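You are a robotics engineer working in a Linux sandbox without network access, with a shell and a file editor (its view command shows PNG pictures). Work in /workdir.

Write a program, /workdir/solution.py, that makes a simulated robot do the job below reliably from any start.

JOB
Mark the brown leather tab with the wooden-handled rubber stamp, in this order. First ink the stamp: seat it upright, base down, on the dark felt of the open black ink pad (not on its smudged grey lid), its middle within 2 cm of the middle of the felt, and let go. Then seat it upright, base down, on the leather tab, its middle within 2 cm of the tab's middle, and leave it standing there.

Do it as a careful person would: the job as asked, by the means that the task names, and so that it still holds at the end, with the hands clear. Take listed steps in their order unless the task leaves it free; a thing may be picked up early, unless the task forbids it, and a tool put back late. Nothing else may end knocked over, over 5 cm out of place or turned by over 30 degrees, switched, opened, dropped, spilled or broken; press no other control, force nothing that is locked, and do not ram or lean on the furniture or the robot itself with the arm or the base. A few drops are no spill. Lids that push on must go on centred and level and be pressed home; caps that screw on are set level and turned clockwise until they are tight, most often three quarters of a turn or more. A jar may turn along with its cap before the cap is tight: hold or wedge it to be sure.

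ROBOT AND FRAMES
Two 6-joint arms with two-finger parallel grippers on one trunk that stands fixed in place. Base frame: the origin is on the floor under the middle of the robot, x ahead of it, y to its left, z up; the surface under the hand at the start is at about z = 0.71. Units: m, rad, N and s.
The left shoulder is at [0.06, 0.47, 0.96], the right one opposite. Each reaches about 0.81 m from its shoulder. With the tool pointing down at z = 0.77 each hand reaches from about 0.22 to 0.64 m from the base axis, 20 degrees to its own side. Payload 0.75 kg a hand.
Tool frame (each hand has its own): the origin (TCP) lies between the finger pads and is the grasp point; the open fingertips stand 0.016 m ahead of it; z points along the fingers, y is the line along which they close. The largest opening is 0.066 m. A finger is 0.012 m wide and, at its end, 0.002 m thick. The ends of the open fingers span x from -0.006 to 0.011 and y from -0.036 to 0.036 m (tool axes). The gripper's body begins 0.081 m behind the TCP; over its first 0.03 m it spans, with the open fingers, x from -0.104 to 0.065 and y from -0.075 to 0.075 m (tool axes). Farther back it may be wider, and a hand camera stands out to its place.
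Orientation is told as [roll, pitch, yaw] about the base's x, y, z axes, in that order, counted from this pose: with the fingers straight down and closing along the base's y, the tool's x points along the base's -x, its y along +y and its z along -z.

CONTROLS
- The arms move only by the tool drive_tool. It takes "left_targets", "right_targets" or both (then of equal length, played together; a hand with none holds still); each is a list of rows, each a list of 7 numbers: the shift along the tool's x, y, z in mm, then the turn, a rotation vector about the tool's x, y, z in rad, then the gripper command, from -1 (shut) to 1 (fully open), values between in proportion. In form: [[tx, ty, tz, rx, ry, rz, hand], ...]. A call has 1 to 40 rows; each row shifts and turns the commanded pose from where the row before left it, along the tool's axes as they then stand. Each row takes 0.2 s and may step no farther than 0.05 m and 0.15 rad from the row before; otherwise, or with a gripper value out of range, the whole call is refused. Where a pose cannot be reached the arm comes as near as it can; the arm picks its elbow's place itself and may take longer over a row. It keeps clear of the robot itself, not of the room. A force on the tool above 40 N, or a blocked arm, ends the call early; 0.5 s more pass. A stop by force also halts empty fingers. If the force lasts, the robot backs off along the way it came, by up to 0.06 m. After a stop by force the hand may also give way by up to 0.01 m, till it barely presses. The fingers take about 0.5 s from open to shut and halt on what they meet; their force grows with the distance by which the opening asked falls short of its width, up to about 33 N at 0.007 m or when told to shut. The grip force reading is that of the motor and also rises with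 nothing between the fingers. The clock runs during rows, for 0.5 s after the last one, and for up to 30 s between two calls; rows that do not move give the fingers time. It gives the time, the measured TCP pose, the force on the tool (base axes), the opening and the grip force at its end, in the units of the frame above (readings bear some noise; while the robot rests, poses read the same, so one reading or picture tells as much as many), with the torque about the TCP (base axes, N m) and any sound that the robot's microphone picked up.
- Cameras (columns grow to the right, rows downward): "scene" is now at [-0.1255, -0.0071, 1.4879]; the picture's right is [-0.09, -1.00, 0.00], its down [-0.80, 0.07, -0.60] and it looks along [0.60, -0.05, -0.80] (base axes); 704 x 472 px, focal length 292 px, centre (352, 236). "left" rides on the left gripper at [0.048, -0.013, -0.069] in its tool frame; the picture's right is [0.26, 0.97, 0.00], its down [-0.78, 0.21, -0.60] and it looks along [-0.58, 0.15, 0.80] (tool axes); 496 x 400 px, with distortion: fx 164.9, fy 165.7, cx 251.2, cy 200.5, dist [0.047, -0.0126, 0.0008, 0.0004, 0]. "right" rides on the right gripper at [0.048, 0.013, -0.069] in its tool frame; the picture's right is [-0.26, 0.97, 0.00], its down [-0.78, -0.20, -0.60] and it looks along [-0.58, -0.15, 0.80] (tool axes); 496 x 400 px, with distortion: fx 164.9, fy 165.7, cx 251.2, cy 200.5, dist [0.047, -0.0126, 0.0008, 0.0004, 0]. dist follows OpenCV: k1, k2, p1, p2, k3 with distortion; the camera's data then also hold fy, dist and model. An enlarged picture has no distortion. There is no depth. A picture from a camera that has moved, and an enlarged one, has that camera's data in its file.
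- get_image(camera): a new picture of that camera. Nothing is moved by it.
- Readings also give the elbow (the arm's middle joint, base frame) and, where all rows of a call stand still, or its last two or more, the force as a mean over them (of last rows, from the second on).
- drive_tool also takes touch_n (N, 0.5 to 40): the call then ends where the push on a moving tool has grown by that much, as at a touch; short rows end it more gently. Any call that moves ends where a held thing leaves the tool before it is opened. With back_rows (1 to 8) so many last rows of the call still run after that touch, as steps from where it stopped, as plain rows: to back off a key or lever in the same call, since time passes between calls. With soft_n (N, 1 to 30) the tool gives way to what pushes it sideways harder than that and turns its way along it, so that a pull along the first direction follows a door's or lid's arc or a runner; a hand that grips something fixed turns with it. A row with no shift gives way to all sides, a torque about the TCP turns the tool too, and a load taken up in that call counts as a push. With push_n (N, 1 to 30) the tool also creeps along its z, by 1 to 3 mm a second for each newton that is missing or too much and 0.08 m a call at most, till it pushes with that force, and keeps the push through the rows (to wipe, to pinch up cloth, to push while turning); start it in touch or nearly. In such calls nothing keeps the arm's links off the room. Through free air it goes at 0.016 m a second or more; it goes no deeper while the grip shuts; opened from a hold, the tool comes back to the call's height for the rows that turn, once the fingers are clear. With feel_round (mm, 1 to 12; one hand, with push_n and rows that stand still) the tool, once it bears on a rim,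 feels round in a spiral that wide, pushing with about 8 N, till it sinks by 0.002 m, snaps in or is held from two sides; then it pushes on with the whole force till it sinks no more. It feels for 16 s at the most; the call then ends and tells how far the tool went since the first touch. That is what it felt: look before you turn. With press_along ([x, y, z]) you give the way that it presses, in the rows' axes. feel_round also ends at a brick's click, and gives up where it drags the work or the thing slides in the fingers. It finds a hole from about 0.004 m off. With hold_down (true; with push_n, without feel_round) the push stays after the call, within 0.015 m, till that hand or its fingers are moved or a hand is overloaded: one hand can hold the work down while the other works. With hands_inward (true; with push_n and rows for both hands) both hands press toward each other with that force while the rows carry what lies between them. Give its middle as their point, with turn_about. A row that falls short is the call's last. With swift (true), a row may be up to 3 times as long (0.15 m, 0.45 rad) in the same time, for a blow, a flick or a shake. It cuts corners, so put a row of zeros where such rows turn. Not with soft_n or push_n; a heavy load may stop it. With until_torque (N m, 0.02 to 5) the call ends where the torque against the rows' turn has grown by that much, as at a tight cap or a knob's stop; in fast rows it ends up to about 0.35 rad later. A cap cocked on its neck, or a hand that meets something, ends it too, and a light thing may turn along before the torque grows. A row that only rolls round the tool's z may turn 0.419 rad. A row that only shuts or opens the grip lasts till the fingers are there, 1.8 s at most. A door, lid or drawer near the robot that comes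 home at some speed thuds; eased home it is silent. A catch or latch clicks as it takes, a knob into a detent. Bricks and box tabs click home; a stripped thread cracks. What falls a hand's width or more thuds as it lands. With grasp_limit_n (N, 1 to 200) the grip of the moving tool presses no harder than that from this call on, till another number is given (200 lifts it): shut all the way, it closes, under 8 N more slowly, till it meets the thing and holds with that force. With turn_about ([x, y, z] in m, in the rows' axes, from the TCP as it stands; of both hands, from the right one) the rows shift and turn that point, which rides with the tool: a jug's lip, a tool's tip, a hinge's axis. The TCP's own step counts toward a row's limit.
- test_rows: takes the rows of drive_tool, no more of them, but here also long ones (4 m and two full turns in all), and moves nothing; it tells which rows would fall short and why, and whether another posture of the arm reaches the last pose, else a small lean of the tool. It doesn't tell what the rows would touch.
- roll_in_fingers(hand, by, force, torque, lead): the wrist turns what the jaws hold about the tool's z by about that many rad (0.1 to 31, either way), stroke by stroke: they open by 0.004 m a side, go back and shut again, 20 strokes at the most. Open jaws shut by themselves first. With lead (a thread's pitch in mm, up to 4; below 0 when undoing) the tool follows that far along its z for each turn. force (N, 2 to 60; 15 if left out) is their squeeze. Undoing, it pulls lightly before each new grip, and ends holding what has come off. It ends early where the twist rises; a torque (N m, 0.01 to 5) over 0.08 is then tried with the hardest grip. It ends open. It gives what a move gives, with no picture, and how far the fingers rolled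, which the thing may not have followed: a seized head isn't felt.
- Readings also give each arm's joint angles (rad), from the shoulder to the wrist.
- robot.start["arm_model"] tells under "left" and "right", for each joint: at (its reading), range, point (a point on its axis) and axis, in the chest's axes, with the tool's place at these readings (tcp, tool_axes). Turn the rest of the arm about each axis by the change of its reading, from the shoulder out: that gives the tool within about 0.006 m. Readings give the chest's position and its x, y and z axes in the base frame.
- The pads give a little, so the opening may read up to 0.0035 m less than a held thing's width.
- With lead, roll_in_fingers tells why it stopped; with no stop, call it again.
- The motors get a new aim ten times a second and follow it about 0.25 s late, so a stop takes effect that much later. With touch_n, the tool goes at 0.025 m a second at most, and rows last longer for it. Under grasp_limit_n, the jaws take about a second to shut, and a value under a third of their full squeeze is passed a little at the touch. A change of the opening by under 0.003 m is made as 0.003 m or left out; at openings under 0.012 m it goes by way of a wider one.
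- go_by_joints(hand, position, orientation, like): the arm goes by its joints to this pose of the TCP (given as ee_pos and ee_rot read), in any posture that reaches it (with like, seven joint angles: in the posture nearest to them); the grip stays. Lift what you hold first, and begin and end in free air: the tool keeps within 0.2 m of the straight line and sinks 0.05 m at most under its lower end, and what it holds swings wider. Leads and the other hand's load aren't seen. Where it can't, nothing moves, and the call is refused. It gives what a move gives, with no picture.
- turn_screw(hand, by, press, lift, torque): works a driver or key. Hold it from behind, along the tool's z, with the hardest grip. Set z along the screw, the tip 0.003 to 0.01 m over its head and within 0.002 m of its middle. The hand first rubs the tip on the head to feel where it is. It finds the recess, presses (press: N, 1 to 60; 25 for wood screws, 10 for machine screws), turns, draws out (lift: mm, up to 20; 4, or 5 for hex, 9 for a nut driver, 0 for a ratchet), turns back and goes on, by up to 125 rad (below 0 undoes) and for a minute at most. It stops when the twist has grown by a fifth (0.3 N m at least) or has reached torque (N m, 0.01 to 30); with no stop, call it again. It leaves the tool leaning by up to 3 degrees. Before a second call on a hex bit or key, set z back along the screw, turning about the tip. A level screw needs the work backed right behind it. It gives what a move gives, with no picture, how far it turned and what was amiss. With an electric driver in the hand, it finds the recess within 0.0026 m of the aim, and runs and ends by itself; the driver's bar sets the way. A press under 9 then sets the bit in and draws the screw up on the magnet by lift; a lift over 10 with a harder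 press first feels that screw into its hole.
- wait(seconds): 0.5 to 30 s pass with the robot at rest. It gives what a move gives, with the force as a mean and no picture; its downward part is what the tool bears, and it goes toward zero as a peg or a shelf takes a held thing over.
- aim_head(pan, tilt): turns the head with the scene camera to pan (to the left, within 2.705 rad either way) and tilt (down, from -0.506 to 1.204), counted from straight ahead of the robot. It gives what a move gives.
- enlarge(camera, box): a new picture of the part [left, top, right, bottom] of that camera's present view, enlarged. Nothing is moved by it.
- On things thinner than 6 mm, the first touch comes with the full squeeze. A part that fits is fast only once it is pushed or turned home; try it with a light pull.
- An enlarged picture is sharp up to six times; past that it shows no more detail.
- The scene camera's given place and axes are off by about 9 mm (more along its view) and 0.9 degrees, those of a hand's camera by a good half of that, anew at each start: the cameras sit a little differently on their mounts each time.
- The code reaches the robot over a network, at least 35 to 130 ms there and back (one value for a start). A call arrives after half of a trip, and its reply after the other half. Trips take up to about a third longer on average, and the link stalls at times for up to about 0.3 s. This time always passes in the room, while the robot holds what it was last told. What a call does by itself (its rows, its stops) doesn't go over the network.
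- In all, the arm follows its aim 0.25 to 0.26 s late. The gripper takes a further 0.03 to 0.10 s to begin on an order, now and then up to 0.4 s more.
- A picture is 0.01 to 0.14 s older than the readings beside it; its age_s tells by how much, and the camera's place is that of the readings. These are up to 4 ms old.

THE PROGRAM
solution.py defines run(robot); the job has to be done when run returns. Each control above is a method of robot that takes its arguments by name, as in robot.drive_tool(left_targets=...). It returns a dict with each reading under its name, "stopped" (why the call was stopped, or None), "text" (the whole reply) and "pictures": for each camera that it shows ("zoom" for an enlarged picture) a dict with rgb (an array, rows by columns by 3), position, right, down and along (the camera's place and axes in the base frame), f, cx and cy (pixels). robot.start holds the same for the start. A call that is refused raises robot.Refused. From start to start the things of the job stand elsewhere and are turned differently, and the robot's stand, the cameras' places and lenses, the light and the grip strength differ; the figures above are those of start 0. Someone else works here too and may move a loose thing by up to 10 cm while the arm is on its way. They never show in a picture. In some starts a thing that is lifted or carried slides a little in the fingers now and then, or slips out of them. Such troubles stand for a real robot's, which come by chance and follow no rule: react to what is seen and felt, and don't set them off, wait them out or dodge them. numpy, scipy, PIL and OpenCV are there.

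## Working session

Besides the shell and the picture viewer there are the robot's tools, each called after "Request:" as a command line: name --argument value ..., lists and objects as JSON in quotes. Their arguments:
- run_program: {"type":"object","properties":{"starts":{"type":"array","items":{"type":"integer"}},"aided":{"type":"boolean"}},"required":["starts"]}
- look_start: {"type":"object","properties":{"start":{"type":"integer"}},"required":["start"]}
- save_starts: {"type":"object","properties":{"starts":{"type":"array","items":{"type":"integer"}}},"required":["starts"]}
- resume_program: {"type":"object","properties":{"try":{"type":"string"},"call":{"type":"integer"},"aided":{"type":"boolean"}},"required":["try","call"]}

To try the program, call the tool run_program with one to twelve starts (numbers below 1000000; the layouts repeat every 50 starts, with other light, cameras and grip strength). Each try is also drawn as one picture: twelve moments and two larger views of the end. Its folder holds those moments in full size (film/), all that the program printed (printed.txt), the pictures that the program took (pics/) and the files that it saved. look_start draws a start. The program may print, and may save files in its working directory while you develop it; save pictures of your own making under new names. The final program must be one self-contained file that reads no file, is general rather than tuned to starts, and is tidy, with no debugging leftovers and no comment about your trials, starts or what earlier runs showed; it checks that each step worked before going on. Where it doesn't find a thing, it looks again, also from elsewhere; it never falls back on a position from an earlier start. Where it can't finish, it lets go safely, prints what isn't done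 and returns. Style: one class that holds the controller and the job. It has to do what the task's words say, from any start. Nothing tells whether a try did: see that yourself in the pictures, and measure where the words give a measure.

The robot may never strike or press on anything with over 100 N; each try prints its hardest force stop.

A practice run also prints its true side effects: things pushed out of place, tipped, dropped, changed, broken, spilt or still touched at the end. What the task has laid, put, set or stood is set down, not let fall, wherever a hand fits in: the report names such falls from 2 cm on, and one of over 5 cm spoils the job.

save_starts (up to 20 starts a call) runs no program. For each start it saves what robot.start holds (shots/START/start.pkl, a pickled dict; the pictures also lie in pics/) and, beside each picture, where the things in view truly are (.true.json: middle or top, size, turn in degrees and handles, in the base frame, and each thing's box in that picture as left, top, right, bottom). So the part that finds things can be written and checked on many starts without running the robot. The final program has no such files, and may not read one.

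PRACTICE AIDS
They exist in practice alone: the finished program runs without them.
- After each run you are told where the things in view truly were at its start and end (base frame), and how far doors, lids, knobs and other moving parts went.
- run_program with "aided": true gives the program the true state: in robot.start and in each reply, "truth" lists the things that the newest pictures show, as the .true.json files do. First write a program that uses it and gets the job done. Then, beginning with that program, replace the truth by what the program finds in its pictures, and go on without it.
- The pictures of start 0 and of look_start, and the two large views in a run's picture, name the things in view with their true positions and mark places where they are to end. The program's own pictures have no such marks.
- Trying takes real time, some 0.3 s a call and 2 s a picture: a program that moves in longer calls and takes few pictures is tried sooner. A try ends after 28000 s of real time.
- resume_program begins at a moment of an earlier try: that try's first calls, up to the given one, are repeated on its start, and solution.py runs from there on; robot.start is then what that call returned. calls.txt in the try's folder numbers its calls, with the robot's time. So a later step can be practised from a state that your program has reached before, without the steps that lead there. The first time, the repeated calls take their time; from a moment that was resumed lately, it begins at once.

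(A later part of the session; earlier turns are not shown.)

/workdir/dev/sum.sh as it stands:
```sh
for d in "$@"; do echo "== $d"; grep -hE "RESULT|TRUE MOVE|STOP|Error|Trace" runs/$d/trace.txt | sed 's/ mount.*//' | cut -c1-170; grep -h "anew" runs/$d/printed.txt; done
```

Request:
run_program --starts '[13,18,2,3,4,5,9,10]' --aided true

```text
start 13: the program ran to its end; ended at 159 s after 108 calls; force stops 0; side effects: none; picture: runs/010_start13/film.png
truly, at the start (base frame, m): rubber stamp middle [0.499, 0.135, 0.749], turned -90.0 degrees; ink pad top [0.445, -0.153, 0.724], turned -151.0 degrees; middle of the leather tab top [0.389, -0.362, 0.713], turned 19.0 degrees; leather tab middle [0.389, -0.362, 0.712], turned -71.0 degrees; snap fastener middle [0.578, -0.201, 0.712], turned -56.0 degrees; ink pad middle [0.463, -0.184, 0.718], turned -151.0 degrees; zip bag middle [0.596, -0.141, 0.711], its own corners [[0.558, -0.179, 0.711], [0.616, -0.191, 0.711], [0.634, -0.108, 0.711], [0.575, -0.096, 0.711]], 100% lying open; snap tray middle [0.632, 0.073, 0.734], turned -90.0 degrees; shank button middle [0.77, -0.146, 0.714], turned -61.0 degrees; shank button middle [0.793, -0.159, 0.714], turned -46.0 degrees; shank button middle [0.789, -0.141, 0.714], turned 65.0 degrees; shank button middle [0.81, -0.167, 0.714], turned -55.0 degrees; shank button middle [0.785, -0.119, 0.714], turned -43.0 degrees; zip bag middle [0.637, 0.274, 0.742], its own corners [[0.643, 0.336, 0.738], [0.582, 0.304, 0.746], [0.628, 0.214, 0.739], [0.69, 0.249, 0.745]], 100% lying open; zip bag middle [0.614, 0.31, 0.741], its own corners [[0.563, 0.357, 0.749], [0.557, 0.272, 0.732], [0.661, 0.263, 0.747], [0.668, 0.347, 0.739]], 100% lying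 open; shank button middle [0.811, -0.145, 0.714], turned -87.0 degrees
truly, at the end (base frame, m): rubber stamp middle [0.39, -0.36, 0.752], turned -71.0 degrees; ink pad top [0.445, -0.152, 0.724], turned -151.0 degrees; middle of the leather tab top [0.389, -0.362, 0.713], turned 19.0 degrees; leather tab middle [0.389, -0.362, 0.712], turned -71.0 degrees; zip bag middle [0.576, 0.373, 0.741], its own corners [[0.632, 0.383, 0.737], [0.582, 0.432, 0.746], [0.52, 0.364, 0.746], [0.574, 0.319, 0.746]], 100% lying open; zip bag middle [0.602, 0.376, 0.742], its own corners [[0.592, 0.314, 0.743], [0.655, 0.342, 0.744], [0.613, 0.435, 0.741], [0.551, 0.403, 0.751]], 100% lying open; zip bag middle [0.607, 0.454, 0.738], its own corners [[0.609, 0.392, 0.736], [0.665, 0.434, 0.738], [0.608, 0.51, 0.725], [0.553, 0.466, 0.724]], 97% lying open; zip bag middle [0.615, 0.425, 0.742], its own corners [[0.64, 0.364, 0.739], [0.68, 0.432, 0.74], [0.592, 0.483, 0.751], [0.555, 0.414, 0.751]], 100% lying open; zip bag middle [0.614, 0.31, 0.741], its own corners [[0.563, 0.357, 0.749], [0.557, 0.272, 0.732], [0.661, 0.263, 0.747], [0.668, 0.347, 0.739]], 100% lying open; ink pad middle [0.463, -0.184, 0.718], turned -151.0 degrees; zip bag middle [0.65, 0.395, 0.74], its own corners [[0.653, 0.328, 0.738], [0.715, 0.38, 0.74], [0.649, 0.459, 0.747], [0.589, 0.405, 0.741]], 100% lying open; bag wad middle [0.654, 0.414, 0.726], turned -87.0 degrees; zip bag middle [0.671, 0.451, 0.743], its own corners [[0.632, 0.492, 0.748], [0.619, 0.433, 0.743], [0.707, 0.412, 0.743], [0.72, 0.471, 0.738]], 100% lying open; zip bag middle [0.637, 0.274, 0.742], its own corners [[0.643, 0.336, 0.738], [0.582, 0.304, 0.746], [0.628, 0.214, 0.739], [0.69, 0.249, 0.745]], 100% lying open; bag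 wad middle [0.654, 0.336, 0.726], turned -93.0 degrees; snap fastener middle [0.589, -0.218, 0.712], turned -53.0 degrees
The stamp stands on the ink pad.
The stamp stands on the leather tab.

start 18: the program ran to its end; ended at 163 s after 112 calls; force stops 0; side effects: none; picture: runs/010_start18/film.png
truly, at the start (base frame, m): rubber stamp middle [0.286, 0.231, 0.749], turned -45.0 degrees; ink pad top [0.54, -0.017, 0.724], turned 104.0 degrees; middle of the leather tab top [0.495, -0.195, 0.713], turned 52.0 degrees; snap tray middle [0.466, 0.287, 0.734], turned -45.0 degrees; zip bag middle [0.592, 0.11, 0.711], its own corners [[0.591, 0.056, 0.711], [0.642, 0.088, 0.711], [0.595, 0.16, 0.711], [0.545, 0.127, 0.711]], 100% lying open; ink pad middle [0.505, -0.025, 0.718], turned 104.0 degrees; snap fastener middle [0.606, 0.159, 0.712], turned 27.0 degrees; snap fastener middle [0.624, 0.151, 0.712], turned 28.0 degrees; snap fastener middle [0.627, 0.134, 0.712], turned 1.0 degrees; snap fastener middle [0.622, 0.055, 0.712], turned -10.0 degrees; snap fastener middle [0.636, 0.069, 0.712], turned -40.0 degrees; leather tab middle [0.495, -0.195, 0.712], turned -38.0 degrees; zip bag middle [0.327, 0.432, 0.742], its own corners [[0.288, 0.48, 0.738], [0.268, 0.415, 0.746], [0.363, 0.384, 0.739], [0.382, 0.452, 0.745]], 100% lying open; zip bag middle [0.286, 0.441, 0.741], its own corners [[0.216, 0.438, 0.749], [0.272, 0.374, 0.732], [0.353, 0.441, 0.747], [0.297, 0.506, 0.739]], 100% lying open; zip bag middle [0.367, 0.473, 0.741], its own corners [[0.372, 0.532, 0.734], [0.313, 0.494, 0.739], [0.362, 0.418, 0.749], [0.42, 0.459, 0.753]], 100% lying open; shank button middle [0.718, 0.229, 0.714], turned -16.0 degrees
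truly, at the end (base frame, m): rubber stamp middle [0.501, -0.194, 0.752], turned -38.0 degrees; ink pad top [0.54, -0.017, 0.724], turned 104.0 degrees; middle of the leather tab top [0.495, -0.195, 0.713], turned 52.0 degrees; zip bag middle [0.327, 0.432, 0.742], its own corners [[0.288, 0.48, 0.738], [0.268, 0.415, 0.746], [0.363, 0.384, 0.739], [0.382, 0.452, 0.745]], 100% lying open; zip bag middle [0.367, 0.473, 0.741], its own corners [[0.372, 0.532, 0.734], [0.313, 0.494, 0.739], [0.362, 0.418, 0.749], [0.42, 0.459, 0.753]], 100% lying open; zip bag middle [0.286, 0.441, 0.741], its own corners [[0.216, 0.438, 0.749], [0.272, 0.374, 0.732], [0.353, 0.441, 0.747], [0.297, 0.506, 0.739]], 100% lying open; zip bag middle [0.34, 0.506, 0.74], its own corners [[0.278, 0.477, 0.744], [0.336, 0.438, 0.743], [0.399, 0.53, 0.737], [0.341, 0.567, 0.752]], 100% lying open; zip bag middle [0.387, 0.529, 0.742], its own corners [[0.337, 0.55, 0.749], [0.349, 0.491, 0.739], [0.432, 0.506, 0.747], [0.42, 0.566, 0.75]], 100% lying open; bag wad middle [0.296, 0.488, 0.726], turned -48.0 degrees; zip bag middle [0.396, 0.55, 0.738], its own corners [[0.339, 0.587, 0.743], [0.345, 0.507, 0.731], [0.446, 0.512, 0.733], [0.442, 0.592, 0.73]], 100% lying open; zip bag middle [0.231, 0.479, 0.742], its own corners [[0.267, 0.428, 0.743], [0.292, 0.493, 0.744], [0.196, 0.529, 0.741], [0.175, 0.463, 0.751]], 100% lying open; zip bag middle [0.251, 0.526, 0.74], its own corners [[0.3, 0.482, 0.738], [0.307, 0.562, 0.74], [0.205, 0.571, 0.747], [0.201, 0.491, 0.741]], 100% lying open; zip bag middle [0.214, 0.459, 0.741], its own corners [[0.247, 0.506, 0.737], [0.177, 0.504, 0.746], [0.181, 0.414, 0.746], [0.251, 0.419, 0.746]], 100% lying open; zip bag middle [0.29, 0.558, 0.741],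 its own corners [[0.246, 0.603, 0.737], [0.232, 0.533, 0.744], [0.33, 0.514, 0.737], [0.343, 0.584, 0.748]], 100% lying open; plastic basin middle [0.291, 0.537, 0.728], turned -45.0 degrees; zip bag middle [0.316, 0.595, 0.741], its own corners [[0.323, 0.531, 0.737], [0.376, 0.578, 0.739], [0.311, 0.655, 0.745], [0.258, 0.61, 0.738]], 100% lying open
The stamp stands on the ink pad.
The stamp stands on the leather tab.

start 2: the program ran to its end; ended at 178 s after 118 calls; force stops 0; side effects: none; picture: runs/010_start2/film.png
truly, at the start (base frame, m): rubber stamp middle [0.33, 0.252, 0.749], turned -90.0 degrees; ink pad top [0.326, -0.029, 0.724], turned 34.0 degrees; middle of the leather tab top [0.241, -0.121, 0.713], turned 87.0 degrees; snap tray middle [0.582, 0.173, 0.734], turned -90.0 degrees; ink pad middle [0.306, 0.001, 0.718], turned 34.0 degrees; leather tab middle [0.241, -0.121, 0.712], turned -3.0 degrees; zip bag middle [0.587, 0.374, 0.742], its own corners [[0.593, 0.436, 0.738], [0.532, 0.404, 0.746], [0.578, 0.314, 0.739], [0.64, 0.349, 0.745]], 100% lying open; zip bag middle [0.564, 0.41, 0.741], its own corners [[0.513, 0.457, 0.749], [0.507, 0.372, 0.732], [0.611, 0.363, 0.747], [0.618, 0.448, 0.739]], 100% lying open; zip bag middle [0.546, -0.041, 0.711], its own corners [[0.508, -0.079, 0.711], [0.566, -0.091, 0.711], [0.584, -0.008, 0.711], [0.525, 0.004, 0.711]], 100% lying open; zip bag middle [0.526, 0.473, 0.741], its own corners [[0.582, 0.484, 0.737], [0.532, 0.532, 0.746], [0.47, 0.464, 0.746], [0.524, 0.419, 0.746]], 100% lying open; zip bag middle [0.645, 0.375, 0.741], its own corners [[0.689, 0.413, 0.734], [0.62, 0.428, 0.739], [0.601, 0.34, 0.749], [0.671, 0.327, 0.753]], 100% lying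 open; zip bag middle [0.552, 0.476, 0.742], its own corners [[0.542, 0.414, 0.743], [0.605, 0.442, 0.744], [0.563, 0.536, 0.741], [0.501, 0.503, 0.751]], 100% lying open; bag wad middle [0.604, 0.436, 0.726], turned -93.0 degrees; zip bag middle [0.648, 0.417, 0.74], its own corners [[0.584, 0.441, 0.744], [0.598, 0.372, 0.743], [0.707, 0.393, 0.737], [0.692, 0.46, 0.752]], 100% lying open; zip bag middle [0.6, 0.495, 0.74], its own corners [[0.603, 0.428, 0.738], [0.665, 0.48, 0.74], [0.599, 0.559, 0.747], [0.539, 0.505, 0.741]], 100% lying open; zip bag middle [0.698, 0.4, 0.742], its own corners [[0.678, 0.451, 0.749], [0.644, 0.4, 0.739], [0.713, 0.353, 0.747], [0.747, 0.403, 0.75]], 100% lying open
truly, at the end (base frame, m): rubber stamp middle [0.238, -0.12, 0.752], turned -3.0 degrees; ink pad top [0.326, -0.029, 0.724], turned 34.0 degrees; middle of the leather tab top [0.241, -0.121, 0.713], turned 87.0 degrees; zip bag middle [0.526, 0.473, 0.741], its own corners [[0.582, 0.484, 0.737], [0.532, 0.532, 0.746], [0.47, 0.464, 0.746], [0.524, 0.419, 0.746]], 100% lying open; zip bag middle [0.552, 0.476, 0.742], its own corners [[0.542, 0.414, 0.743], [0.605, 0.442, 0.744], [0.563, 0.536, 0.741], [0.501, 0.503, 0.751]], 100% lying open; zip bag middle [0.564, 0.41, 0.741], its own corners [[0.513, 0.457, 0.749], [0.507, 0.372, 0.732], [0.611, 0.363, 0.747], [0.618, 0.448, 0.739]], 100% lying open; zip bag middle [0.587, 0.374, 0.742], its own corners [[0.593, 0.436, 0.738], [0.532, 0.404, 0.746], [0.578, 0.314, 0.739], [0.64, 0.349, 0.745]], 100% lying open; zip bag middle [0.565, 0.525, 0.742], its own corners [[0.59, 0.464, 0.739], [0.63, 0.532, 0.74], [0.542, 0.583, 0.751], [0.505, 0.514, 0.751]], 100% lying open; zip bag middle [0.557, 0.554, 0.738],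 its own corners [[0.559, 0.492, 0.736], [0.615, 0.534, 0.738], [0.558, 0.61, 0.725], [0.503, 0.566, 0.724]], 97% lying open; zip bag middle [0.6, 0.495, 0.74], its own corners [[0.603, 0.428, 0.738], [0.665, 0.48, 0.74], [0.599, 0.559, 0.747], [0.539, 0.505, 0.741]], 100% lying open; bag wad middle [0.604, 0.436, 0.726], turned -93.0 degrees; bag wad middle [0.604, 0.514, 0.726], turned -87.0 degrees; zip bag middle [0.648, 0.417, 0.74], its own corners [[0.584, 0.441, 0.744], [0.598, 0.372, 0.743], [0.707, 0.393, 0.737], [0.692, 0.46, 0.752]], 100% lying open; zip bag middle [0.622, 0.551, 0.743], its own corners [[0.582, 0.592, 0.748], [0.569, 0.533, 0.743], [0.657, 0.512, 0.743], [0.67, 0.571, 0.738]], 100% lying open; zip bag middle [0.645, 0.375, 0.741], its own corners [[0.689, 0.413, 0.734], [0.62, 0.428, 0.739], [0.601, 0.34, 0.749], [0.671, 0.327, 0.753]], 100% lying open; zip bag middle [0.65, 0.489, 0.741], its own corners [[0.65, 0.552, 0.737], [0.591, 0.513, 0.744], [0.647, 0.43, 0.737], [0.706, 0.47, 0.748]], 100% lying open
The stamp stands on the ink pad.
Beginning the step anew: the leather tab is out of reach with this grip.
The stamp stands on the leather tab.

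start 3: the program ran to its end; ended at 118 s after 86 calls; force stops 0; side effects: none; picture: runs/010_start3/film.png
truly, at the start (base frame, m): rubber stamp middle [0.325, 0.162, 0.749], turned -90.0 degrees; ink pad top [0.469, -0.123, 0.724], turned -59.0 degrees; middle of the leather tab top [0.469, -0.28, 0.713], turned 68.0 degrees; leather tab middle [0.469, -0.28, 0.712], turned -22.0 degrees; ink pad middle [0.5, -0.104, 0.718], turned -59.0 degrees; zip bag middle [0.646, -0.091, 0.711], its own corners [[0.608, -0.129, 0.711], [0.666, -0.141, 0.711], [0.684, -0.058, 0.711], [0.625, -0.046, 0.711]], 100% lying open; snap tray middle [0.682, 0.123, 0.734], turned -90.0 degrees
truly, at the end (base frame, m): rubber stamp middle [0.471, -0.281, 0.752], turned -22.0 degrees; ink pad top [0.469, -0.123, 0.724], turned -59.0 degrees; middle of the leather tab top [0.469, -0.28, 0.713], turned 68.0 degrees; leather tab middle [0.469, -0.28, 0.712], turned -22.0 degrees; zip bag middle [0.626, 0.423, 0.741], its own corners [[0.682, 0.433, 0.737], [0.632, 0.482, 0.746], [0.57, 0.414, 0.746], [0.624, 0.368, 0.746]], 100% lying open; zip bag middle [0.652, 0.426, 0.742], its own corners [[0.642, 0.364, 0.743], [0.705, 0.392, 0.744], [0.663, 0.485, 0.741], [0.601, 0.453, 0.751]], 100% lying open; zip bag middle [0.664, 0.36, 0.741], its own corners [[0.613, 0.407, 0.749], [0.607, 0.322, 0.732], [0.711, 0.313, 0.747], [0.718, 0.397, 0.739]], 100% lying open; zip bag middle [0.657, 0.504, 0.738], its own corners [[0.659, 0.442, 0.736], [0.715, 0.484, 0.738], [0.658, 0.56, 0.725], [0.603, 0.516, 0.724]], 97% lying open; zip bag middle [0.665, 0.475, 0.742], its own corners [[0.69, 0.414, 0.739], [0.73, 0.482, 0.74], [0.642, 0.533, 0.751], [0.605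, 0.464, 0.751]], 100% lying open; zip bag middle [0.687, 0.324, 0.742], its own corners [[0.693, 0.386, 0.738], [0.632, 0.354, 0.746], [0.678, 0.264, 0.739], [0.74, 0.299, 0.745]], 100% lying open; zip bag middle [0.7, 0.445, 0.74], its own corners [[0.703, 0.378, 0.738], [0.765, 0.43, 0.74], [0.699, 0.509, 0.747], [0.639, 0.455, 0.741]], 100% lying open; ink pad middle [0.5, -0.104, 0.718], turned -59.0 degrees; bag wad middle [0.704, 0.464, 0.726], turned -87.0 degrees; bag wad middle [0.704, 0.386, 0.726], turned -93.0 degrees; zip bag middle [0.721, 0.501, 0.743], its own corners [[0.682, 0.542, 0.748], [0.669, 0.483, 0.743], [0.757, 0.462, 0.743], [0.77, 0.521, 0.738]], 100% lying open
The stamp stands on the ink pad.
The stamp stands on the leather tab.

start 4: the program ran to its end; ended at 117 s after 82 calls; force stops 0; side effects: none; picture: runs/010_start4/film.png
truly, at the start (base frame, m): rubber stamp middle [0.322, 0.129, 0.749], turned -90.0 degrees; ink pad top [0.322, 0.024, 0.724], turned -163.0 degrees; middle of the leather tab top [0.32, -0.175, 0.713], turned 152.0 degrees; leather tab middle [0.32, -0.175, 0.712], turned 62.0 degrees; ink pad middle [0.333, -0.011, 0.718], turned -163.0 degrees; snap fastener middle [0.578, -0.151, 0.712], turned -56.0 degrees; snap fastener middle [0.599, -0.151, 0.712], turned -85.0 degrees; snap tray middle [0.632, 0.123, 0.734], turned -90.0 degrees; zip bag middle [0.596, -0.091, 0.711], its own corners [[0.558, -0.129, 0.711], [0.616, -0.141, 0.711], [0.634, -0.058, 0.711], [0.575, -0.046, 0.711]], 100% lying open; zip bag middle [0.637, 0.324, 0.742], its own corners [[0.643, 0.386, 0.738], [0.582, 0.354, 0.746], [0.628, 0.264, 0.739], [0.69, 0.299, 0.745]], 100% lying open; zip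 bag middle [0.614, 0.36, 0.741], its own corners [[0.563, 0.407, 0.749], [0.557, 0.322, 0.732], [0.661, 0.313, 0.747], [0.668, 0.397, 0.739]], 100% lying open; zip bag middle [0.576, 0.423, 0.741], its own corners [[0.632, 0.433, 0.737], [0.582, 0.482, 0.746], [0.52, 0.414, 0.746], [0.574, 0.369, 0.746]], 100% lying open; zip bag middle [0.602, 0.426, 0.742], its own corners [[0.592, 0.364, 0.743], [0.655, 0.392, 0.744], [0.613, 0.485, 0.741], [0.551, 0.453, 0.751]], 100% lying open; zip bag middle [0.694, 0.325, 0.741], its own corners [[0.739, 0.363, 0.734], [0.67, 0.378, 0.739], [0.651, 0.29, 0.749], [0.721, 0.277, 0.753]], 100% lying open; bag wad middle [0.654, 0.386, 0.726], turned -93.0 degrees; zip bag middle [0.698, 0.367, 0.74], its own corners [[0.634, 0.391, 0.744], [0.648, 0.322, 0.743], [0.757, 0.343, 0.737], [0.742, 0.41, 0.752]], 100% lying open
truly, at the end (base frame, m): rubber stamp middle [0.32, -0.173, 0.752], turned -117.0 degrees; ink pad top [0.322, 0.024, 0.724], turned -163.0 degrees; middle of the leather tab top [0.32, -0.175, 0.713], turned 152.0 degrees; zip bag middle [0.576, 0.423, 0.741], its own corners [[0.632, 0.433, 0.737], [0.582, 0.482, 0.746], [0.52, 0.414, 0.746], [0.574, 0.369, 0.746]], 100% lying open; zip bag middle [0.602, 0.426, 0.742], its own corners [[0.592, 0.364, 0.743], [0.655, 0.392, 0.744], [0.613, 0.485, 0.741], [0.551, 0.453, 0.751]], 100% lying open; zip bag middle [0.614, 0.36, 0.741], its own corners [[0.563, 0.407, 0.749], [0.557, 0.322, 0.732], [0.661, 0.313, 0.747], [0.668, 0.397, 0.739]], 100% lying open; zip bag middle [0.615, 0.475, 0.742], its own corners [[0.64, 0.414, 0.739], [0.68, 0.482, 0.74], [0.592, 0.533, 0.751], [0.555, 0.464, 0.751]], 100% lying open; zip bag middle [0.607, 0.504, 0.738],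 its own corners [[0.609, 0.442, 0.736], [0.665, 0.484, 0.738], [0.608, 0.56, 0.725], [0.553, 0.516, 0.724]], 97% lying open; leather tab middle [0.32, -0.175, 0.712], turned 62.0 degrees; zip bag middle [0.65, 0.445, 0.74], its own corners [[0.653, 0.378, 0.738], [0.715, 0.43, 0.74], [0.649, 0.509, 0.747], [0.589, 0.455, 0.741]], 100% lying open; zip bag middle [0.637, 0.324, 0.742], its own corners [[0.643, 0.386, 0.738], [0.582, 0.354, 0.746], [0.628, 0.264, 0.739], [0.69, 0.299, 0.745]], 100% lying open; bag wad middle [0.654, 0.464, 0.726], turned -87.0 degrees; bag wad middle [0.654, 0.386, 0.726], turned -93.0 degrees; zip bag middle [0.671, 0.501, 0.743], its own corners [[0.632, 0.542, 0.748], [0.619, 0.483, 0.743], [0.707, 0.462, 0.743], [0.72, 0.521, 0.738]], 100% lying open; zip bag middle [0.7, 0.439, 0.741], its own corners [[0.7, 0.502, 0.737], [0.641, 0.463, 0.744], [0.697, 0.38, 0.737], [0.756, 0.42, 0.748]], 100% lying open; plastic basin middle [0.685, 0.424, 0.728], turned -90.0 degrees
The stamp stands on the ink pad.
The stamp stands on the leather tab.

start 5: the program ran to its end; ended at 214 s after 148 calls; force stops 0; side effects: none; picture: runs/010_start5/film.png
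truly, at the start (base frame, m): rubber stamp middle [0.463, 0.221, 0.749], turned -90.0 degrees; ink pad top [0.507, -0.029, 0.724], turned 144.0 degrees; middle of the leather tab top [0.52, -0.22, 0.713], turned 24.0 degrees; leather tab middle [0.52, -0.22, 0.712], turned -66.0 degrees; ink pad middle [0.486, -0.058, 0.718], turned 144.0 degrees; zip bag middle [0.746, -0.091, 0.711], its own corners [[0.708, -0.129, 0.711], [0.766, -0.141, 0.711], [0.784, -0.058, 0.711], [0.725, -0.046, 0.711]], 100% lying open
truly, at the end (base frame, m): rubber stamp middle [0.522, -0.219, 0.752], turned -65.0 degrees; ink pad top [0.507, -0.029, 0.724], turned 144.0 degrees; middle of the leather tab top [0.52, -0.22, 0.713], turned 24.0 degrees; leather tab middle [0.52, -0.22, 0.712], turned -66.0 degrees; zip bag middle [0.726, 0.423, 0.741], its own corners [[0.782, 0.433, 0.737], [0.732, 0.481, 0.746], [0.67, 0.414, 0.746], [0.724, 0.368, 0.746]], 100% lying open
Beginning the step anew: the ink pad is out of reach with this grip.
Beginning the step anew: the ink pad is out of reach with this grip.
The stamp stands on the ink pad.
The stamp stands on the leather tab.

start 9: the program ran to its end; ended at 173 s after 120 calls; force stops 0; side effects: none; picture: runs/010_start9/film.png
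truly, at the start (base frame, m): rubber stamp middle [0.378, 0.201, 0.749], turned -90.0 degrees; ink pad top [0.402, -0.069, 0.724], turned -175.0 degrees; middle of the leather tab top [0.296, -0.24, 0.713], turned 29.0 degrees; leather tab middle [0.296, -0.24, 0.712], turned -61.0 degrees; snap fastener middle [0.578, -0.201, 0.712], turned -56.0 degrees; snap fastener middle [0.589, -0.218, 0.712], turned -53.0 degrees; snap fastener middle [0.599, -0.201, 0.712], turned -85.0 degrees; snap fastener middle [0.611, -0.22, 0.712], turned -86.0 degrees; ink pad middle [0.405, -0.105, 0.718], turned -175.0 degrees; zip bag middle [0.596, -0.141, 0.711], its own corners [[0.558, -0.179, 0.711], [0.616, -0.191, 0.711], [0.634, -0.108, 0.711], [0.575, -0.096, 0.711]], 100% lying open; snap tray middle [0.632, 0.073, 0.734], turned -90.0 degrees; zip bag middle [0.637, 0.274, 0.742], its own corners [[0.643, 0.336, 0.738], [0.582, 0.304, 0.746], [0.628, 0.214, 0.739], [0.69, 0.249, 0.745]], 100% lying open; zip bag middle [0.614, 0.31, 0.741], its own corners [[0.563, 0.357, 0.749], [0.557, 0.272, 0.732], [0.661, 0.263, 0.747], [0.668, 0.347, 0.739]], 100% lying open; shank button middle [0.762, -0.189, 0.714], turned -45.0 degrees; shank button middle [0.751, -0.156, 0.714], turned -78.0 degrees; shank button middle [0.76, -0.171, 0.714], turned 34.0 degrees
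truly, at the end (base frame, m): rubber stamp middle [0.299, -0.242, 0.752], turned 118.0 degrees; ink pad top [0.402, -0.069, 0.724], turned -175.0 degrees; middle of the leather tab top [0.296, -0.24, 0.713], turned 29.0 degrees; zip bag middle [0.576, 0.373, 0.741], its own corners [[0.632, 0.383, 0.737], [0.582, 0.432, 0.746], [0.52, 0.364, 0.746], [0.574, 0.319, 0.746]], 100% lying open; leather tab middle [0.296, -0.24, 0.712], turned -61.0 degrees; zip bag middle [0.602, 0.376, 0.742], its own corners [[0.592, 0.314, 0.743], [0.655, 0.342, 0.744], [0.613, 0.435, 0.741], [0.551, 0.403, 0.751]], 100% lying open; zip bag middle [0.607, 0.454, 0.738], its own corners [[0.609, 0.392, 0.736], [0.665, 0.434, 0.738], [0.608, 0.51, 0.725], [0.553, 0.466, 0.724]], 97% lying open; zip bag middle [0.615, 0.425, 0.742], its own corners [[0.64, 0.364, 0.739], [0.68, 0.432, 0.74], [0.592, 0.483, 0.751], [0.555, 0.414, 0.751]], 100% lying open; zip bag middle [0.614, 0.31, 0.741], its own corners [[0.563, 0.357, 0.749], [0.557, 0.272, 0.732], [0.661, 0.263, 0.747], [0.668, 0.347, 0.739]], 100% lying open; zip bag middle [0.65, 0.395, 0.74], its own corners [[0.653, 0.328, 0.738], [0.715, 0.38, 0.74], [0.649, 0.459, 0.747], [0.589, 0.405, 0.741]], 100% lying open; bag wad middle [0.654, 0.414, 0.726], turned -87.0 degrees; zip bag middle [0.671, 0.451, 0.743], its own corners [[0.632, 0.492, 0.748], [0.619, 0.433, 0.743], [0.707, 0.412, 0.743], [0.72, 0.471, 0.738]], 100% lying open; zip bag middle [0.637, 0.274, 0.742], its own corners [[0.643, 0.336, 0.738], [0.582, 0.304, 0.746], [0.628, 0.214, 0.739], [0.69, 0.249, 0.745]], 100% lying open; bag wad middle [0.654, 0.336, 0.726], turned -93.0 degrees; snap fastener middle [0.589, -0.218, 0.712], turned -53.0 degrees; snap fastener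 middle [0.578, -0.201, 0.712], turned -56.0 degrees
Beginning the step anew: the ink pad is out of reach with this grip.
The stamp stands on the ink pad.
The stamp stands on the leather tab.

start 10: the program ran to its end; ended at 169 s after 119 calls; force stops 0; side effects: none; picture: runs/010_start10/film.png
truly, at the start (base frame, m): rubber stamp middle [0.468, 0.11, 0.749], turned -90.0 degrees; ink pad top [0.241, 0.014, 0.724], turned -107.0 degrees; middle of the leather tab top [0.439, -0.236, 0.713], turned 62.0 degrees; leather tab middle [0.439, -0.236, 0.712], turned -28.0 degrees; snap fastener middle [0.539, -0.168, 0.712], turned -53.0 degrees; snap fastener middle [0.528, -0.151, 0.712], turned -56.0 degrees; zip bag middle [0.546, -0.091, 0.711], its own corners [[0.508, -0.129, 0.711], [0.566, -0.141, 0.711], [0.584, -0.058, 0.711], [0.525, -0.046, 0.711]], 100% lying open; snap tray middle [0.582, 0.123, 0.734], turned -90.0 degrees; ink pad middle [0.276, 0.003, 0.718], turned -107.0 degrees; shirt button middle [0.632, -0.161, 0.711], turned -41.0 degrees; zip bag middle [0.587, 0.324, 0.742], its own corners [[0.593, 0.386, 0.738], [0.532, 0.354, 0.746], [0.578, 0.264, 0.739], [0.64, 0.299, 0.745]], 100% lying open; zip bag middle [0.564, 0.36, 0.741], its own corners [[0.513, 0.407, 0.749], [0.507, 0.322, 0.732], [0.611, 0.313, 0.747], [0.618, 0.398, 0.739]], 100% lying open; shank button middle [0.712, -0.139, 0.714], turned -45.0 degrees; zip bag middle [0.526, 0.423, 0.741], its own corners [[0.582, 0.434, 0.737], [0.532, 0.482, 0.746], [0.47, 0.414, 0.746], [0.524, 0.369, 0.746]], 100% lying open; zip bag middle [0.644, 0.325, 0.741], its own corners [[0.689, 0.363, 0.734], [0.62, 0.378, 0.739], [0.601, 0.29, 0.749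], [0.671, 0.277, 0.753]], 100% lying open; zip bag middle [0.552, 0.426, 0.742], its own corners [[0.542, 0.364, 0.743], [0.605, 0.392, 0.744], [0.563, 0.486, 0.741], [0.501, 0.453, 0.751]], 100% lying open
truly, at the end (base frame, m): rubber stamp middle [0.444, -0.235, 0.752], turned 153.0 degrees; ink pad top [0.241, 0.014, 0.724], turned -107.0 degrees; middle of the leather tab top [0.439, -0.236, 0.713], turned 62.0 degrees; zip bag middle [0.526, 0.423, 0.741], its own corners [[0.582, 0.434, 0.737], [0.532, 0.482, 0.746], [0.47, 0.414, 0.746], [0.524, 0.369, 0.746]], 100% lying open; zip bag middle [0.552, 0.426, 0.742], its own corners [[0.542, 0.364, 0.743], [0.605, 0.392, 0.744], [0.563, 0.486, 0.741], [0.501, 0.453, 0.751]], 100% lying open; zip bag middle [0.564, 0.36, 0.741], its own corners [[0.513, 0.407, 0.749], [0.507, 0.322, 0.732], [0.611, 0.313, 0.747], [0.618, 0.398, 0.739]], 100% lying open; zip bag middle [0.565, 0.475, 0.742], its own corners [[0.59, 0.414, 0.739], [0.63, 0.482, 0.74], [0.542, 0.533, 0.751], [0.505, 0.464, 0.751]], 100% lying open; zip bag middle [0.557, 0.504, 0.738], its own corners [[0.559, 0.442, 0.736], [0.615, 0.484, 0.738], [0.558, 0.56, 0.725], [0.503, 0.516, 0.724]], 97% lying open; leather tab middle [0.439, -0.236, 0.712], turned -28.0 degrees; zip bag middle [0.6, 0.445, 0.74], its own corners [[0.603, 0.378, 0.738], [0.665, 0.43, 0.74], [0.599, 0.509, 0.747], [0.539, 0.455, 0.741]], 100% lying open; zip bag middle [0.587, 0.324, 0.742], its own corners [[0.593, 0.386, 0.738], [0.532, 0.354, 0.746], [0.578, 0.264, 0.739], [0.64, 0.299, 0.745]], 100% lying open; bag wad middle [0.604, 0.386, 0.726], turned -93.0 degrees; bag wad middle [0.604, 0.464, 0.726], turned -87.0 degrees; zip bag middle [0.621, 0.501, 0.743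], its own corners [[0.582, 0.542, 0.748], [0.569, 0.483, 0.743], [0.657, 0.462, 0.743], [0.67, 0.521, 0.738]], 100% lying open; zip bag middle [0.65, 0.439, 0.741], its own corners [[0.65, 0.502, 0.737], [0.591, 0.463, 0.744], [0.647, 0.38, 0.737], [0.706, 0.42, 0.748]], 100% lying open; zip bag middle [0.648, 0.367, 0.74], its own corners [[0.584, 0.391, 0.744], [0.598, 0.322, 0.743], [0.707, 0.343, 0.737], [0.692, 0.41, 0.752]], 100% lying open
The stamp stands on the ink pad.
The stamp stands on the leather tab.
```

```bash
cd /workdir; sh dev/sum.sh $(cd runs; ls -d 010_*); for s in 5 9 2 10; do echo "## $s"; grep -E "^plan" runs/010_start$s/trace.txt | cut -c1-80; done
```

```text
== 010_start10
RESULT ink pad True TRUE off [-1. -1.] yaw 0 tilt 0 seen [['ink pad', 'leather tab']] t 65.6
  STOP 67 None head pan, tilt: [0.0, 0.97]
  STOP 68 None head pan, tilt: [0.0, 0.97]
  STOP 69 None head pan, tilt: [0.0, 0.97]
  STOP 70 None head pan, tilt: [0.0, 0.97]
  STOP 71 None head pan, tilt: [0.0, 0.97]
  STOP 73 None head pan, tilt: [0.0, 0.97]
  STOP 74 None head pan, tilt: [0.0, 0.97]
  STOP 75 None head pan, tilt: [0.0, 0.97]
  STOP 76 None head pan, tilt: [0.0, 0.97]
  STOP 77 None head pan, tilt: [0.0, 0.97]
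  STOP 79 None head pan, tilt: [0.0, 0.97]
  STOP 80 None head pan, tilt: [0.0, 0.97]
  STOP 81 None head pan, tilt: [0.0, 0.97]
  STOP 82 None head pan, tilt: [0.0, 0.97]
  STOP 83 None head pan, tilt: [0.0, 0.97]
  STOP 85 None head pan, tilt: [0.0, 0.97]
  STOP 86 None head pan, tilt: [0.0, 0.97]
  STOP 87 None head pan, tilt: [0.0, 0.97]
  STOP 88 None head pan, tilt: [0.0, 0.97]
  STOP 89 None head pan, tilt: [0.0, 0.97]
RESULT leather tab True TRUE off [5. 1.] yaw 1 tilt 0 seen [['ink pad', 'stamp']] t 168.7
== 010_start13
RESULT ink pad True TRUE off [-2.  4.] yaw 2 tilt 0 seen [11] t 112.4
RESULT leather tab True TRUE off [1. 2.] yaw 0 tilt 0 seen [['ink pad', 'stamp']] t 158.9
== 010_start18
RESULT ink pad True TRUE off [3. 1.] yaw 0 tilt 0 seen [3] t 113.6
RESULT leather tab True TRUE off [6. 1.] yaw 0 tilt 0 seen [['ink pad', 'stamp']] t 162.2
== 010_start2
RESULT ink pad True TRUE off [ 4. -3.] yaw 0 tilt 0 seen [3] t 66.8
RESULT leather tab True TRUE off [-3.  1.] yaw 0 tilt 0 seen [['ink pad', 'stamp']] t 177.6
Beginning the step anew: the leather tab is out of reach with this grip.
== 010_start3
RESULT ink pad True TRUE off [1. 0.] yaw -1 tilt 0 seen [2] t 69.3
RESULT leather tab True TRUE off [ 2. -1.] yaw 0 tilt 0 seen [['ink pad', 'stamp']] t 118.0
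== 010_start4
RESULT ink pad True TRUE off [ 1. -2.] yaw 1 tilt 0 seen [4] t 67.5
RESULT leather tab True TRUE off [0. 2.] yaw 1 tilt 0 seen [['ink pad', 'stamp']] t 117.0
== 010_start5
RESULT ink pad True TRUE off [  6. -10.] yaw -1 tilt 0 seen [12] t 164.4
RESULT leather tab True TRUE off [2. 1.] yaw 1 tilt 0 seen [['ink pad', 'stamp']] t 213.8
Beginning the step anew: the ink pad is out of reach with this grip.
Beginning the step anew: the ink pad is out of reach with this grip.
== 010_start9
RESULT ink pad True TRUE off [ 9. -5.] yaw 0 tilt 0 seen [10] t 120.8
RESULT leather tab True TRUE off [ 3. -2.] yaw -1 tilt 0 seen [['ink pad', 'stamp']] t 172.7
Beginning the step anew: the ink pad is out of reach with this grip.
## 5
plan ('left', -90, 24) 10.6 direct True 0.4s t 6.8
plan ('left', -90, 24) 8.5 direct True 0.1s t 25.6
plan ('left', -90, 24) 11.4 direct True 0.5s t 55.5
plan ('left', -90, 24) 9.4 direct True 0.3s t 74.9
plan ('left', -120, 32) 11.8 direct True 0.1s t 101.2
plan ('left', -120, 32) 10.2 direct True 0.1s t 119.7
plan ('right', 45, 16) 2.7 direct True 0.1s t 164.4
plan ('right', 45, 16) 0.4 direct True 0.1s t 181.2
## 9
plan ('left', 15, 16) 7.7 direct True 0.1s t 6.1
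plan ('left', 15, 16) 5.1 direct True 0.1s t 25.4
plan ('left', 45, 24) 8.7 direct True 0.1s t 64.4
plan ('left', 45, 24) 6.4 direct True 0.1s t 84.5
plan ('right', 75, 0) 1.1 direct True 0.2s t 120.8
plan ('right', 75, 0) -0.8 direct True 0.3s t 140.5
## 2
plan ('left', -15, 8) 2.5 direct True 0.1s t 7.4
plan ('left', -15, 8) 0.3 direct True 0.1s t 24.9
plan ('right', 90, 0) 2.6 direct True 0.2s t 66.8
plan ('right', 90, 0) 3.5 direct True 0.2s t 87.4
plan ('right', 45, 0) 3.9 direct True 0.2s t 117.7
plan ('right', 15, 16) 7.9 direct True 0.2s t 136.6
plan ('right', 15, 16) 5.9 direct True 0.2s t 138.8
## 10
plan ('left', -150, 8) 8.3 direct True 0.5s t 7.3
plan ('left', -150, 8) 7.1 direct True 0.1s t 30.5
plan ('left', -150, 8) 7.0 direct True 0.1s t 32.0
plan ('right', 135, 16) 9.1 direct True 0.0s t 101.6
plan ('right', 60, 0) 5.4 direct True 0.1s t 108.4
plan ('right', 60, 0) 3.7 direct True 0.1s t 113.9
```

```bash
cd /workdir; grep -v "STOP" runs/010_start10/trace.txt | sed -n '/RESULT ink/,$p' | cut -c1-120 | head -24; echo; grep -nE "^ *(66|67|68|69)[ :.]" runs/010_start10/calls.txt | cut -c1-420; echo ---; sed -n '/plan.*t 25.6/,/plan.*t 55.5/p' runs/010_start5/trace.txt | cut -c1-150; echo ---;  sed -n '/plan.*t 25.4/,/plan.*t 64.4/p' runs/010_start9/trace.txt | cut -c1-150
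```

```text
RESULT ink pad True TRUE off [-1. -1.] yaw 0 tilt 0 seen [['ink pad', 'leather tab']] t 65.6 mount {'l': (array([-6.3,  
  move look_round l 2 calls, off [ 1.7 -0.4  1.2] call 47
    pic 13 stamp 75 0.41 v0.3 [231.  13. 786.] err [-9.  0.  1.] yaw -2 lean 1/0 12.5s
  move look_round r 2 calls, off [ 1.6  1.  -0.4] call 52
    pic 14 stamp 75 0.51 v0.4 [240.   9. 783.] err [-0. -4. -2.] yaw 3 lean 2/0 3.9s
plan ('right', 135, 16) 9.1 direct True 0.0s t 101.6
  move hover r 3 calls, off [ 3.3 -0.1 -0.8] call 58
    pic 15 stamp 9 0.72 v1.0 [245.  15. 782.] err [ 5.  2. -3.] yaw 2 lean 3/0 0.1s
plan ('right', 60, 0) 5.4 direct True 0.1s t 108.4
  move hover r 3 calls, off [1.7 2.8 3. ] call 62
    pic 16 stamp 9 0.74 v1.0 [243.  17. 786.] err [3. 4. 1.] yaw 2 lean 3/0 0.1s
plan ('right', 60, 0) 3.7 direct True 0.1s t 113.9
  move home_in r 2 calls, off [ 0.9  1.7 -0.4] call 65
    pic 17 stamp 9 0.72 v1.0 [241.  17. 784.] err [ 1.  4. -1.] yaw 3 lean 2/0 0.2s
  move home_in r 5 calls, off [ 0.9 -1.   7.5] call 71
    pic 18 stamp 9 0.65 v1.0 [239.  17. 783.] err [-1.  4. -2.] yaw 3 lean 2/0 0.3s
  move home_in r 5 calls, off [ 2.2 -1.8  7.3] call 77
    pic 19 stamp 9 0.65 v1.0 [239.  17. 783.] err [-1.  4. -2.] yaw 3 lean 2/0 0.1s
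  move home_in r 5 calls, off [ 2.2 -2.2  6.4] call 83
    pic 20 stamp 9 0.67 v1.0 [239.  17. 783.] err [-1.  4. -2.] yaw 3 lean 2/0 0.2s
  move home_in r 5 calls, off [ 2.1 -2.3  5.4] call 89
    pic 21 stamp 9 0.65 v1.0 [239.  17. 783.] err [-1.  4. -2.] yaw 3 lean 2/0 0.1s
  move lift r 2 calls, off [-1.3  0.3 -0.3] call 93
    pic 22 held 0.63 v0.7 [-0.   0.  -4.5] open 0.0267 23.4 foot 0.748 0.751 err [-2.  5. -2.] yaw 3 lean 2/1 Fz -5.7

66:66 116.7 s enlarge
67:67 118.2 s drive_tool
68:68 119.2 s drive_tool
69:69 120.2 s drive_tool
---
plan ('left', -90, 24) 8.5 direct True 0.1s t 25.6
  move home_in l 1 calls, off [-0.8 -1.5  2.4] call 13
    pic 3 stamp 9 0.72 v1.0 [464. 222. 770.] err [ 1.  1. -1.] yaw -0 lean 2/0 0.1s
  move home_in l 1 calls, off [ 0.4  0.3 -1.2] call 15
    pic 4 stamp 9 0.69 v1.0 [464. 223. 771.] err [ 1.  2. -0.] yaw -0 lean 2/0 0.2s
  move lift l 2 calls, off [ 2.2 -1.4  1.2] call 19
    pic 5 held 0.69 v0.7 [  3.3  -0.  -12.4] open 0.0243 24.6 foot 0.748 0.745 err [1. 3. 1.] yaw -1 lean 8/6 Fz -8.4
    pic 6 held 0.68 v0.7 [  3.3  -0.  -12.4] open 0.0243 24.6 foot 0.748 0.745 err [-0.  3. -0.] yaw -1 lean 8/7 Fz -8.4
  move stand_at l 1 calls, off [0.7 0.1 3.3] call 22
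  move set_down l 4 calls, off [ 0.2 -1.2  0.3] call 26
    pic 7 held 0.74 v0.7 [  3.3  -0.  -12.4] open 0.0243 24.3 foot 0.710 0.71 err [1. 3. 1.] yaw -1 lean 4/2 Fz 12.9
  move set_down l 2 calls, off [ 2.1 -1.5  0.8] call 32
    pic 8 ink pad 60 0.78 v0.7 [509. -26. 711.] err [2. 3. 1.] yaw -1 lean 0/None 3.6s
    pic 9 ink pad 60 0.83 v1.0 [506. -27. 715.] err [-1.  2.  5.] yaw -0 lean 0/None 2.7s
    pic 8 stamp 75 0.77 v1.0 [475. 218. 774.] err [1. 3. 3.] yaw 0 lean 0/0 12.3s
    pic 9 stamp 75 0.35 v1.0 [ 303. -190.  727.] err [-171. -405.  -44.] yaw -87 lean 109/0 9.2s
    pic 9 leather tab 15 0.92 v1.0 [ 515. -219.  714.] err [-5.  1.  5.] yaw 0 lean 0/0 1.2s
plan ('left', -90, 24) 11.4 direct True 0.5s t 55.5
---
plan ('left', 15, 16) 5.1 direct True 0.1s t 25.4
  move home_in l 1 calls, off [ 0.1 -1.7 -1.8] call 12
    pic 3 stamp 9 0.73 v1.0 [382. 205. 771.] err [ 4.  4. -0.] yaw -4 lean 3/0 0.2s
  move home_in l 2 calls, off [-0.2  1.4  1. ] call 15
    pic 4 stamp 9 0.70 v1.0 [382. 204. 770.] err [ 4.  3. -1.] yaw -4 lean 3/0 0.2s
  move home_in l 1 calls, off [-0.   0.2  0.7] call 17
    pic 5 stamp 9 0.70 v1.0 [382. 204. 771.] err [ 4.  3. -0.] yaw -4 lean 3/0 0.2s
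  move lift l 2 calls, off [ 2.  -2.8  2. ] call 21
    pic 6 held 0.68 v0.8 [ 0.7 -0.  -9.6] open 0.0252 33.2 foot 0.750 0.751 err [ 4.  3. -0.] yaw -4 lean 3/0 Fz -8.2
  move bring_over l 4 calls, off [ 1.3 -0.4 -1.8] call 26
    pic 7 held 0.72 v0.8 [ 0.7 -0.  -9.6] open 0.0252 33.0 foot 0.748 0.751 err [ 1.  4. -3.] yaw -3 lean 1/3 Fz 1.5
    pic 7 ink pad 9 0.44 v0.7 [405. -64. 707.] err [ 3.  5. -3.] yaw -5 lean 5/None 0.1s
    pic 7 ink pad 183 0.56 v0.7 [405. -63. 708.] err [ 3.  6. -2.] yaw -4 lean 5/None 1.0s
    pic 8 held 0.73 v0.8 [ 0.7 -0.  -9.6] open 0.0252 33.0 foot 0.748 0.751 err [ 1.  4. -3.] yaw -3 lean 1/3 Fz 1.5
  move stand_at l 4 calls, off [-1.4  0.3  2.9] call 32
  move set_down l 3 calls, off [-0.  -0.   0.6] call 35
    pic 9 held 0.68 v0.8 [ 0.7 -0.  -9.6] open 0.025 33.1 foot 0.709 0.71 err [ 5.  3. -0.] yaw -4 lean 3/1 Fz 9.2
  move set_down l 1 calls, off [ 1.1 -2.8  2.4] call 40
    pic 11 ink pad 60 0.87 v1.0 [410. -69. 712.] err [ 8. -0.  2.] yaw 0 lean 1/None 3.6s
    pic 10 stamp 75 0.69 v1.0 [387. 196. 769.] err [ 6. -2. -2.] yaw -1 lean 0/0 14.4s
    pic 11 leather tab 15 0.91 v1.0 [ 303. -240.  713.] err [7. 0. 4.] yaw 0 lean 0/0 0.5s
plan ('left', 45, 24) 8.7 direct True 0.1s t 64.4
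```

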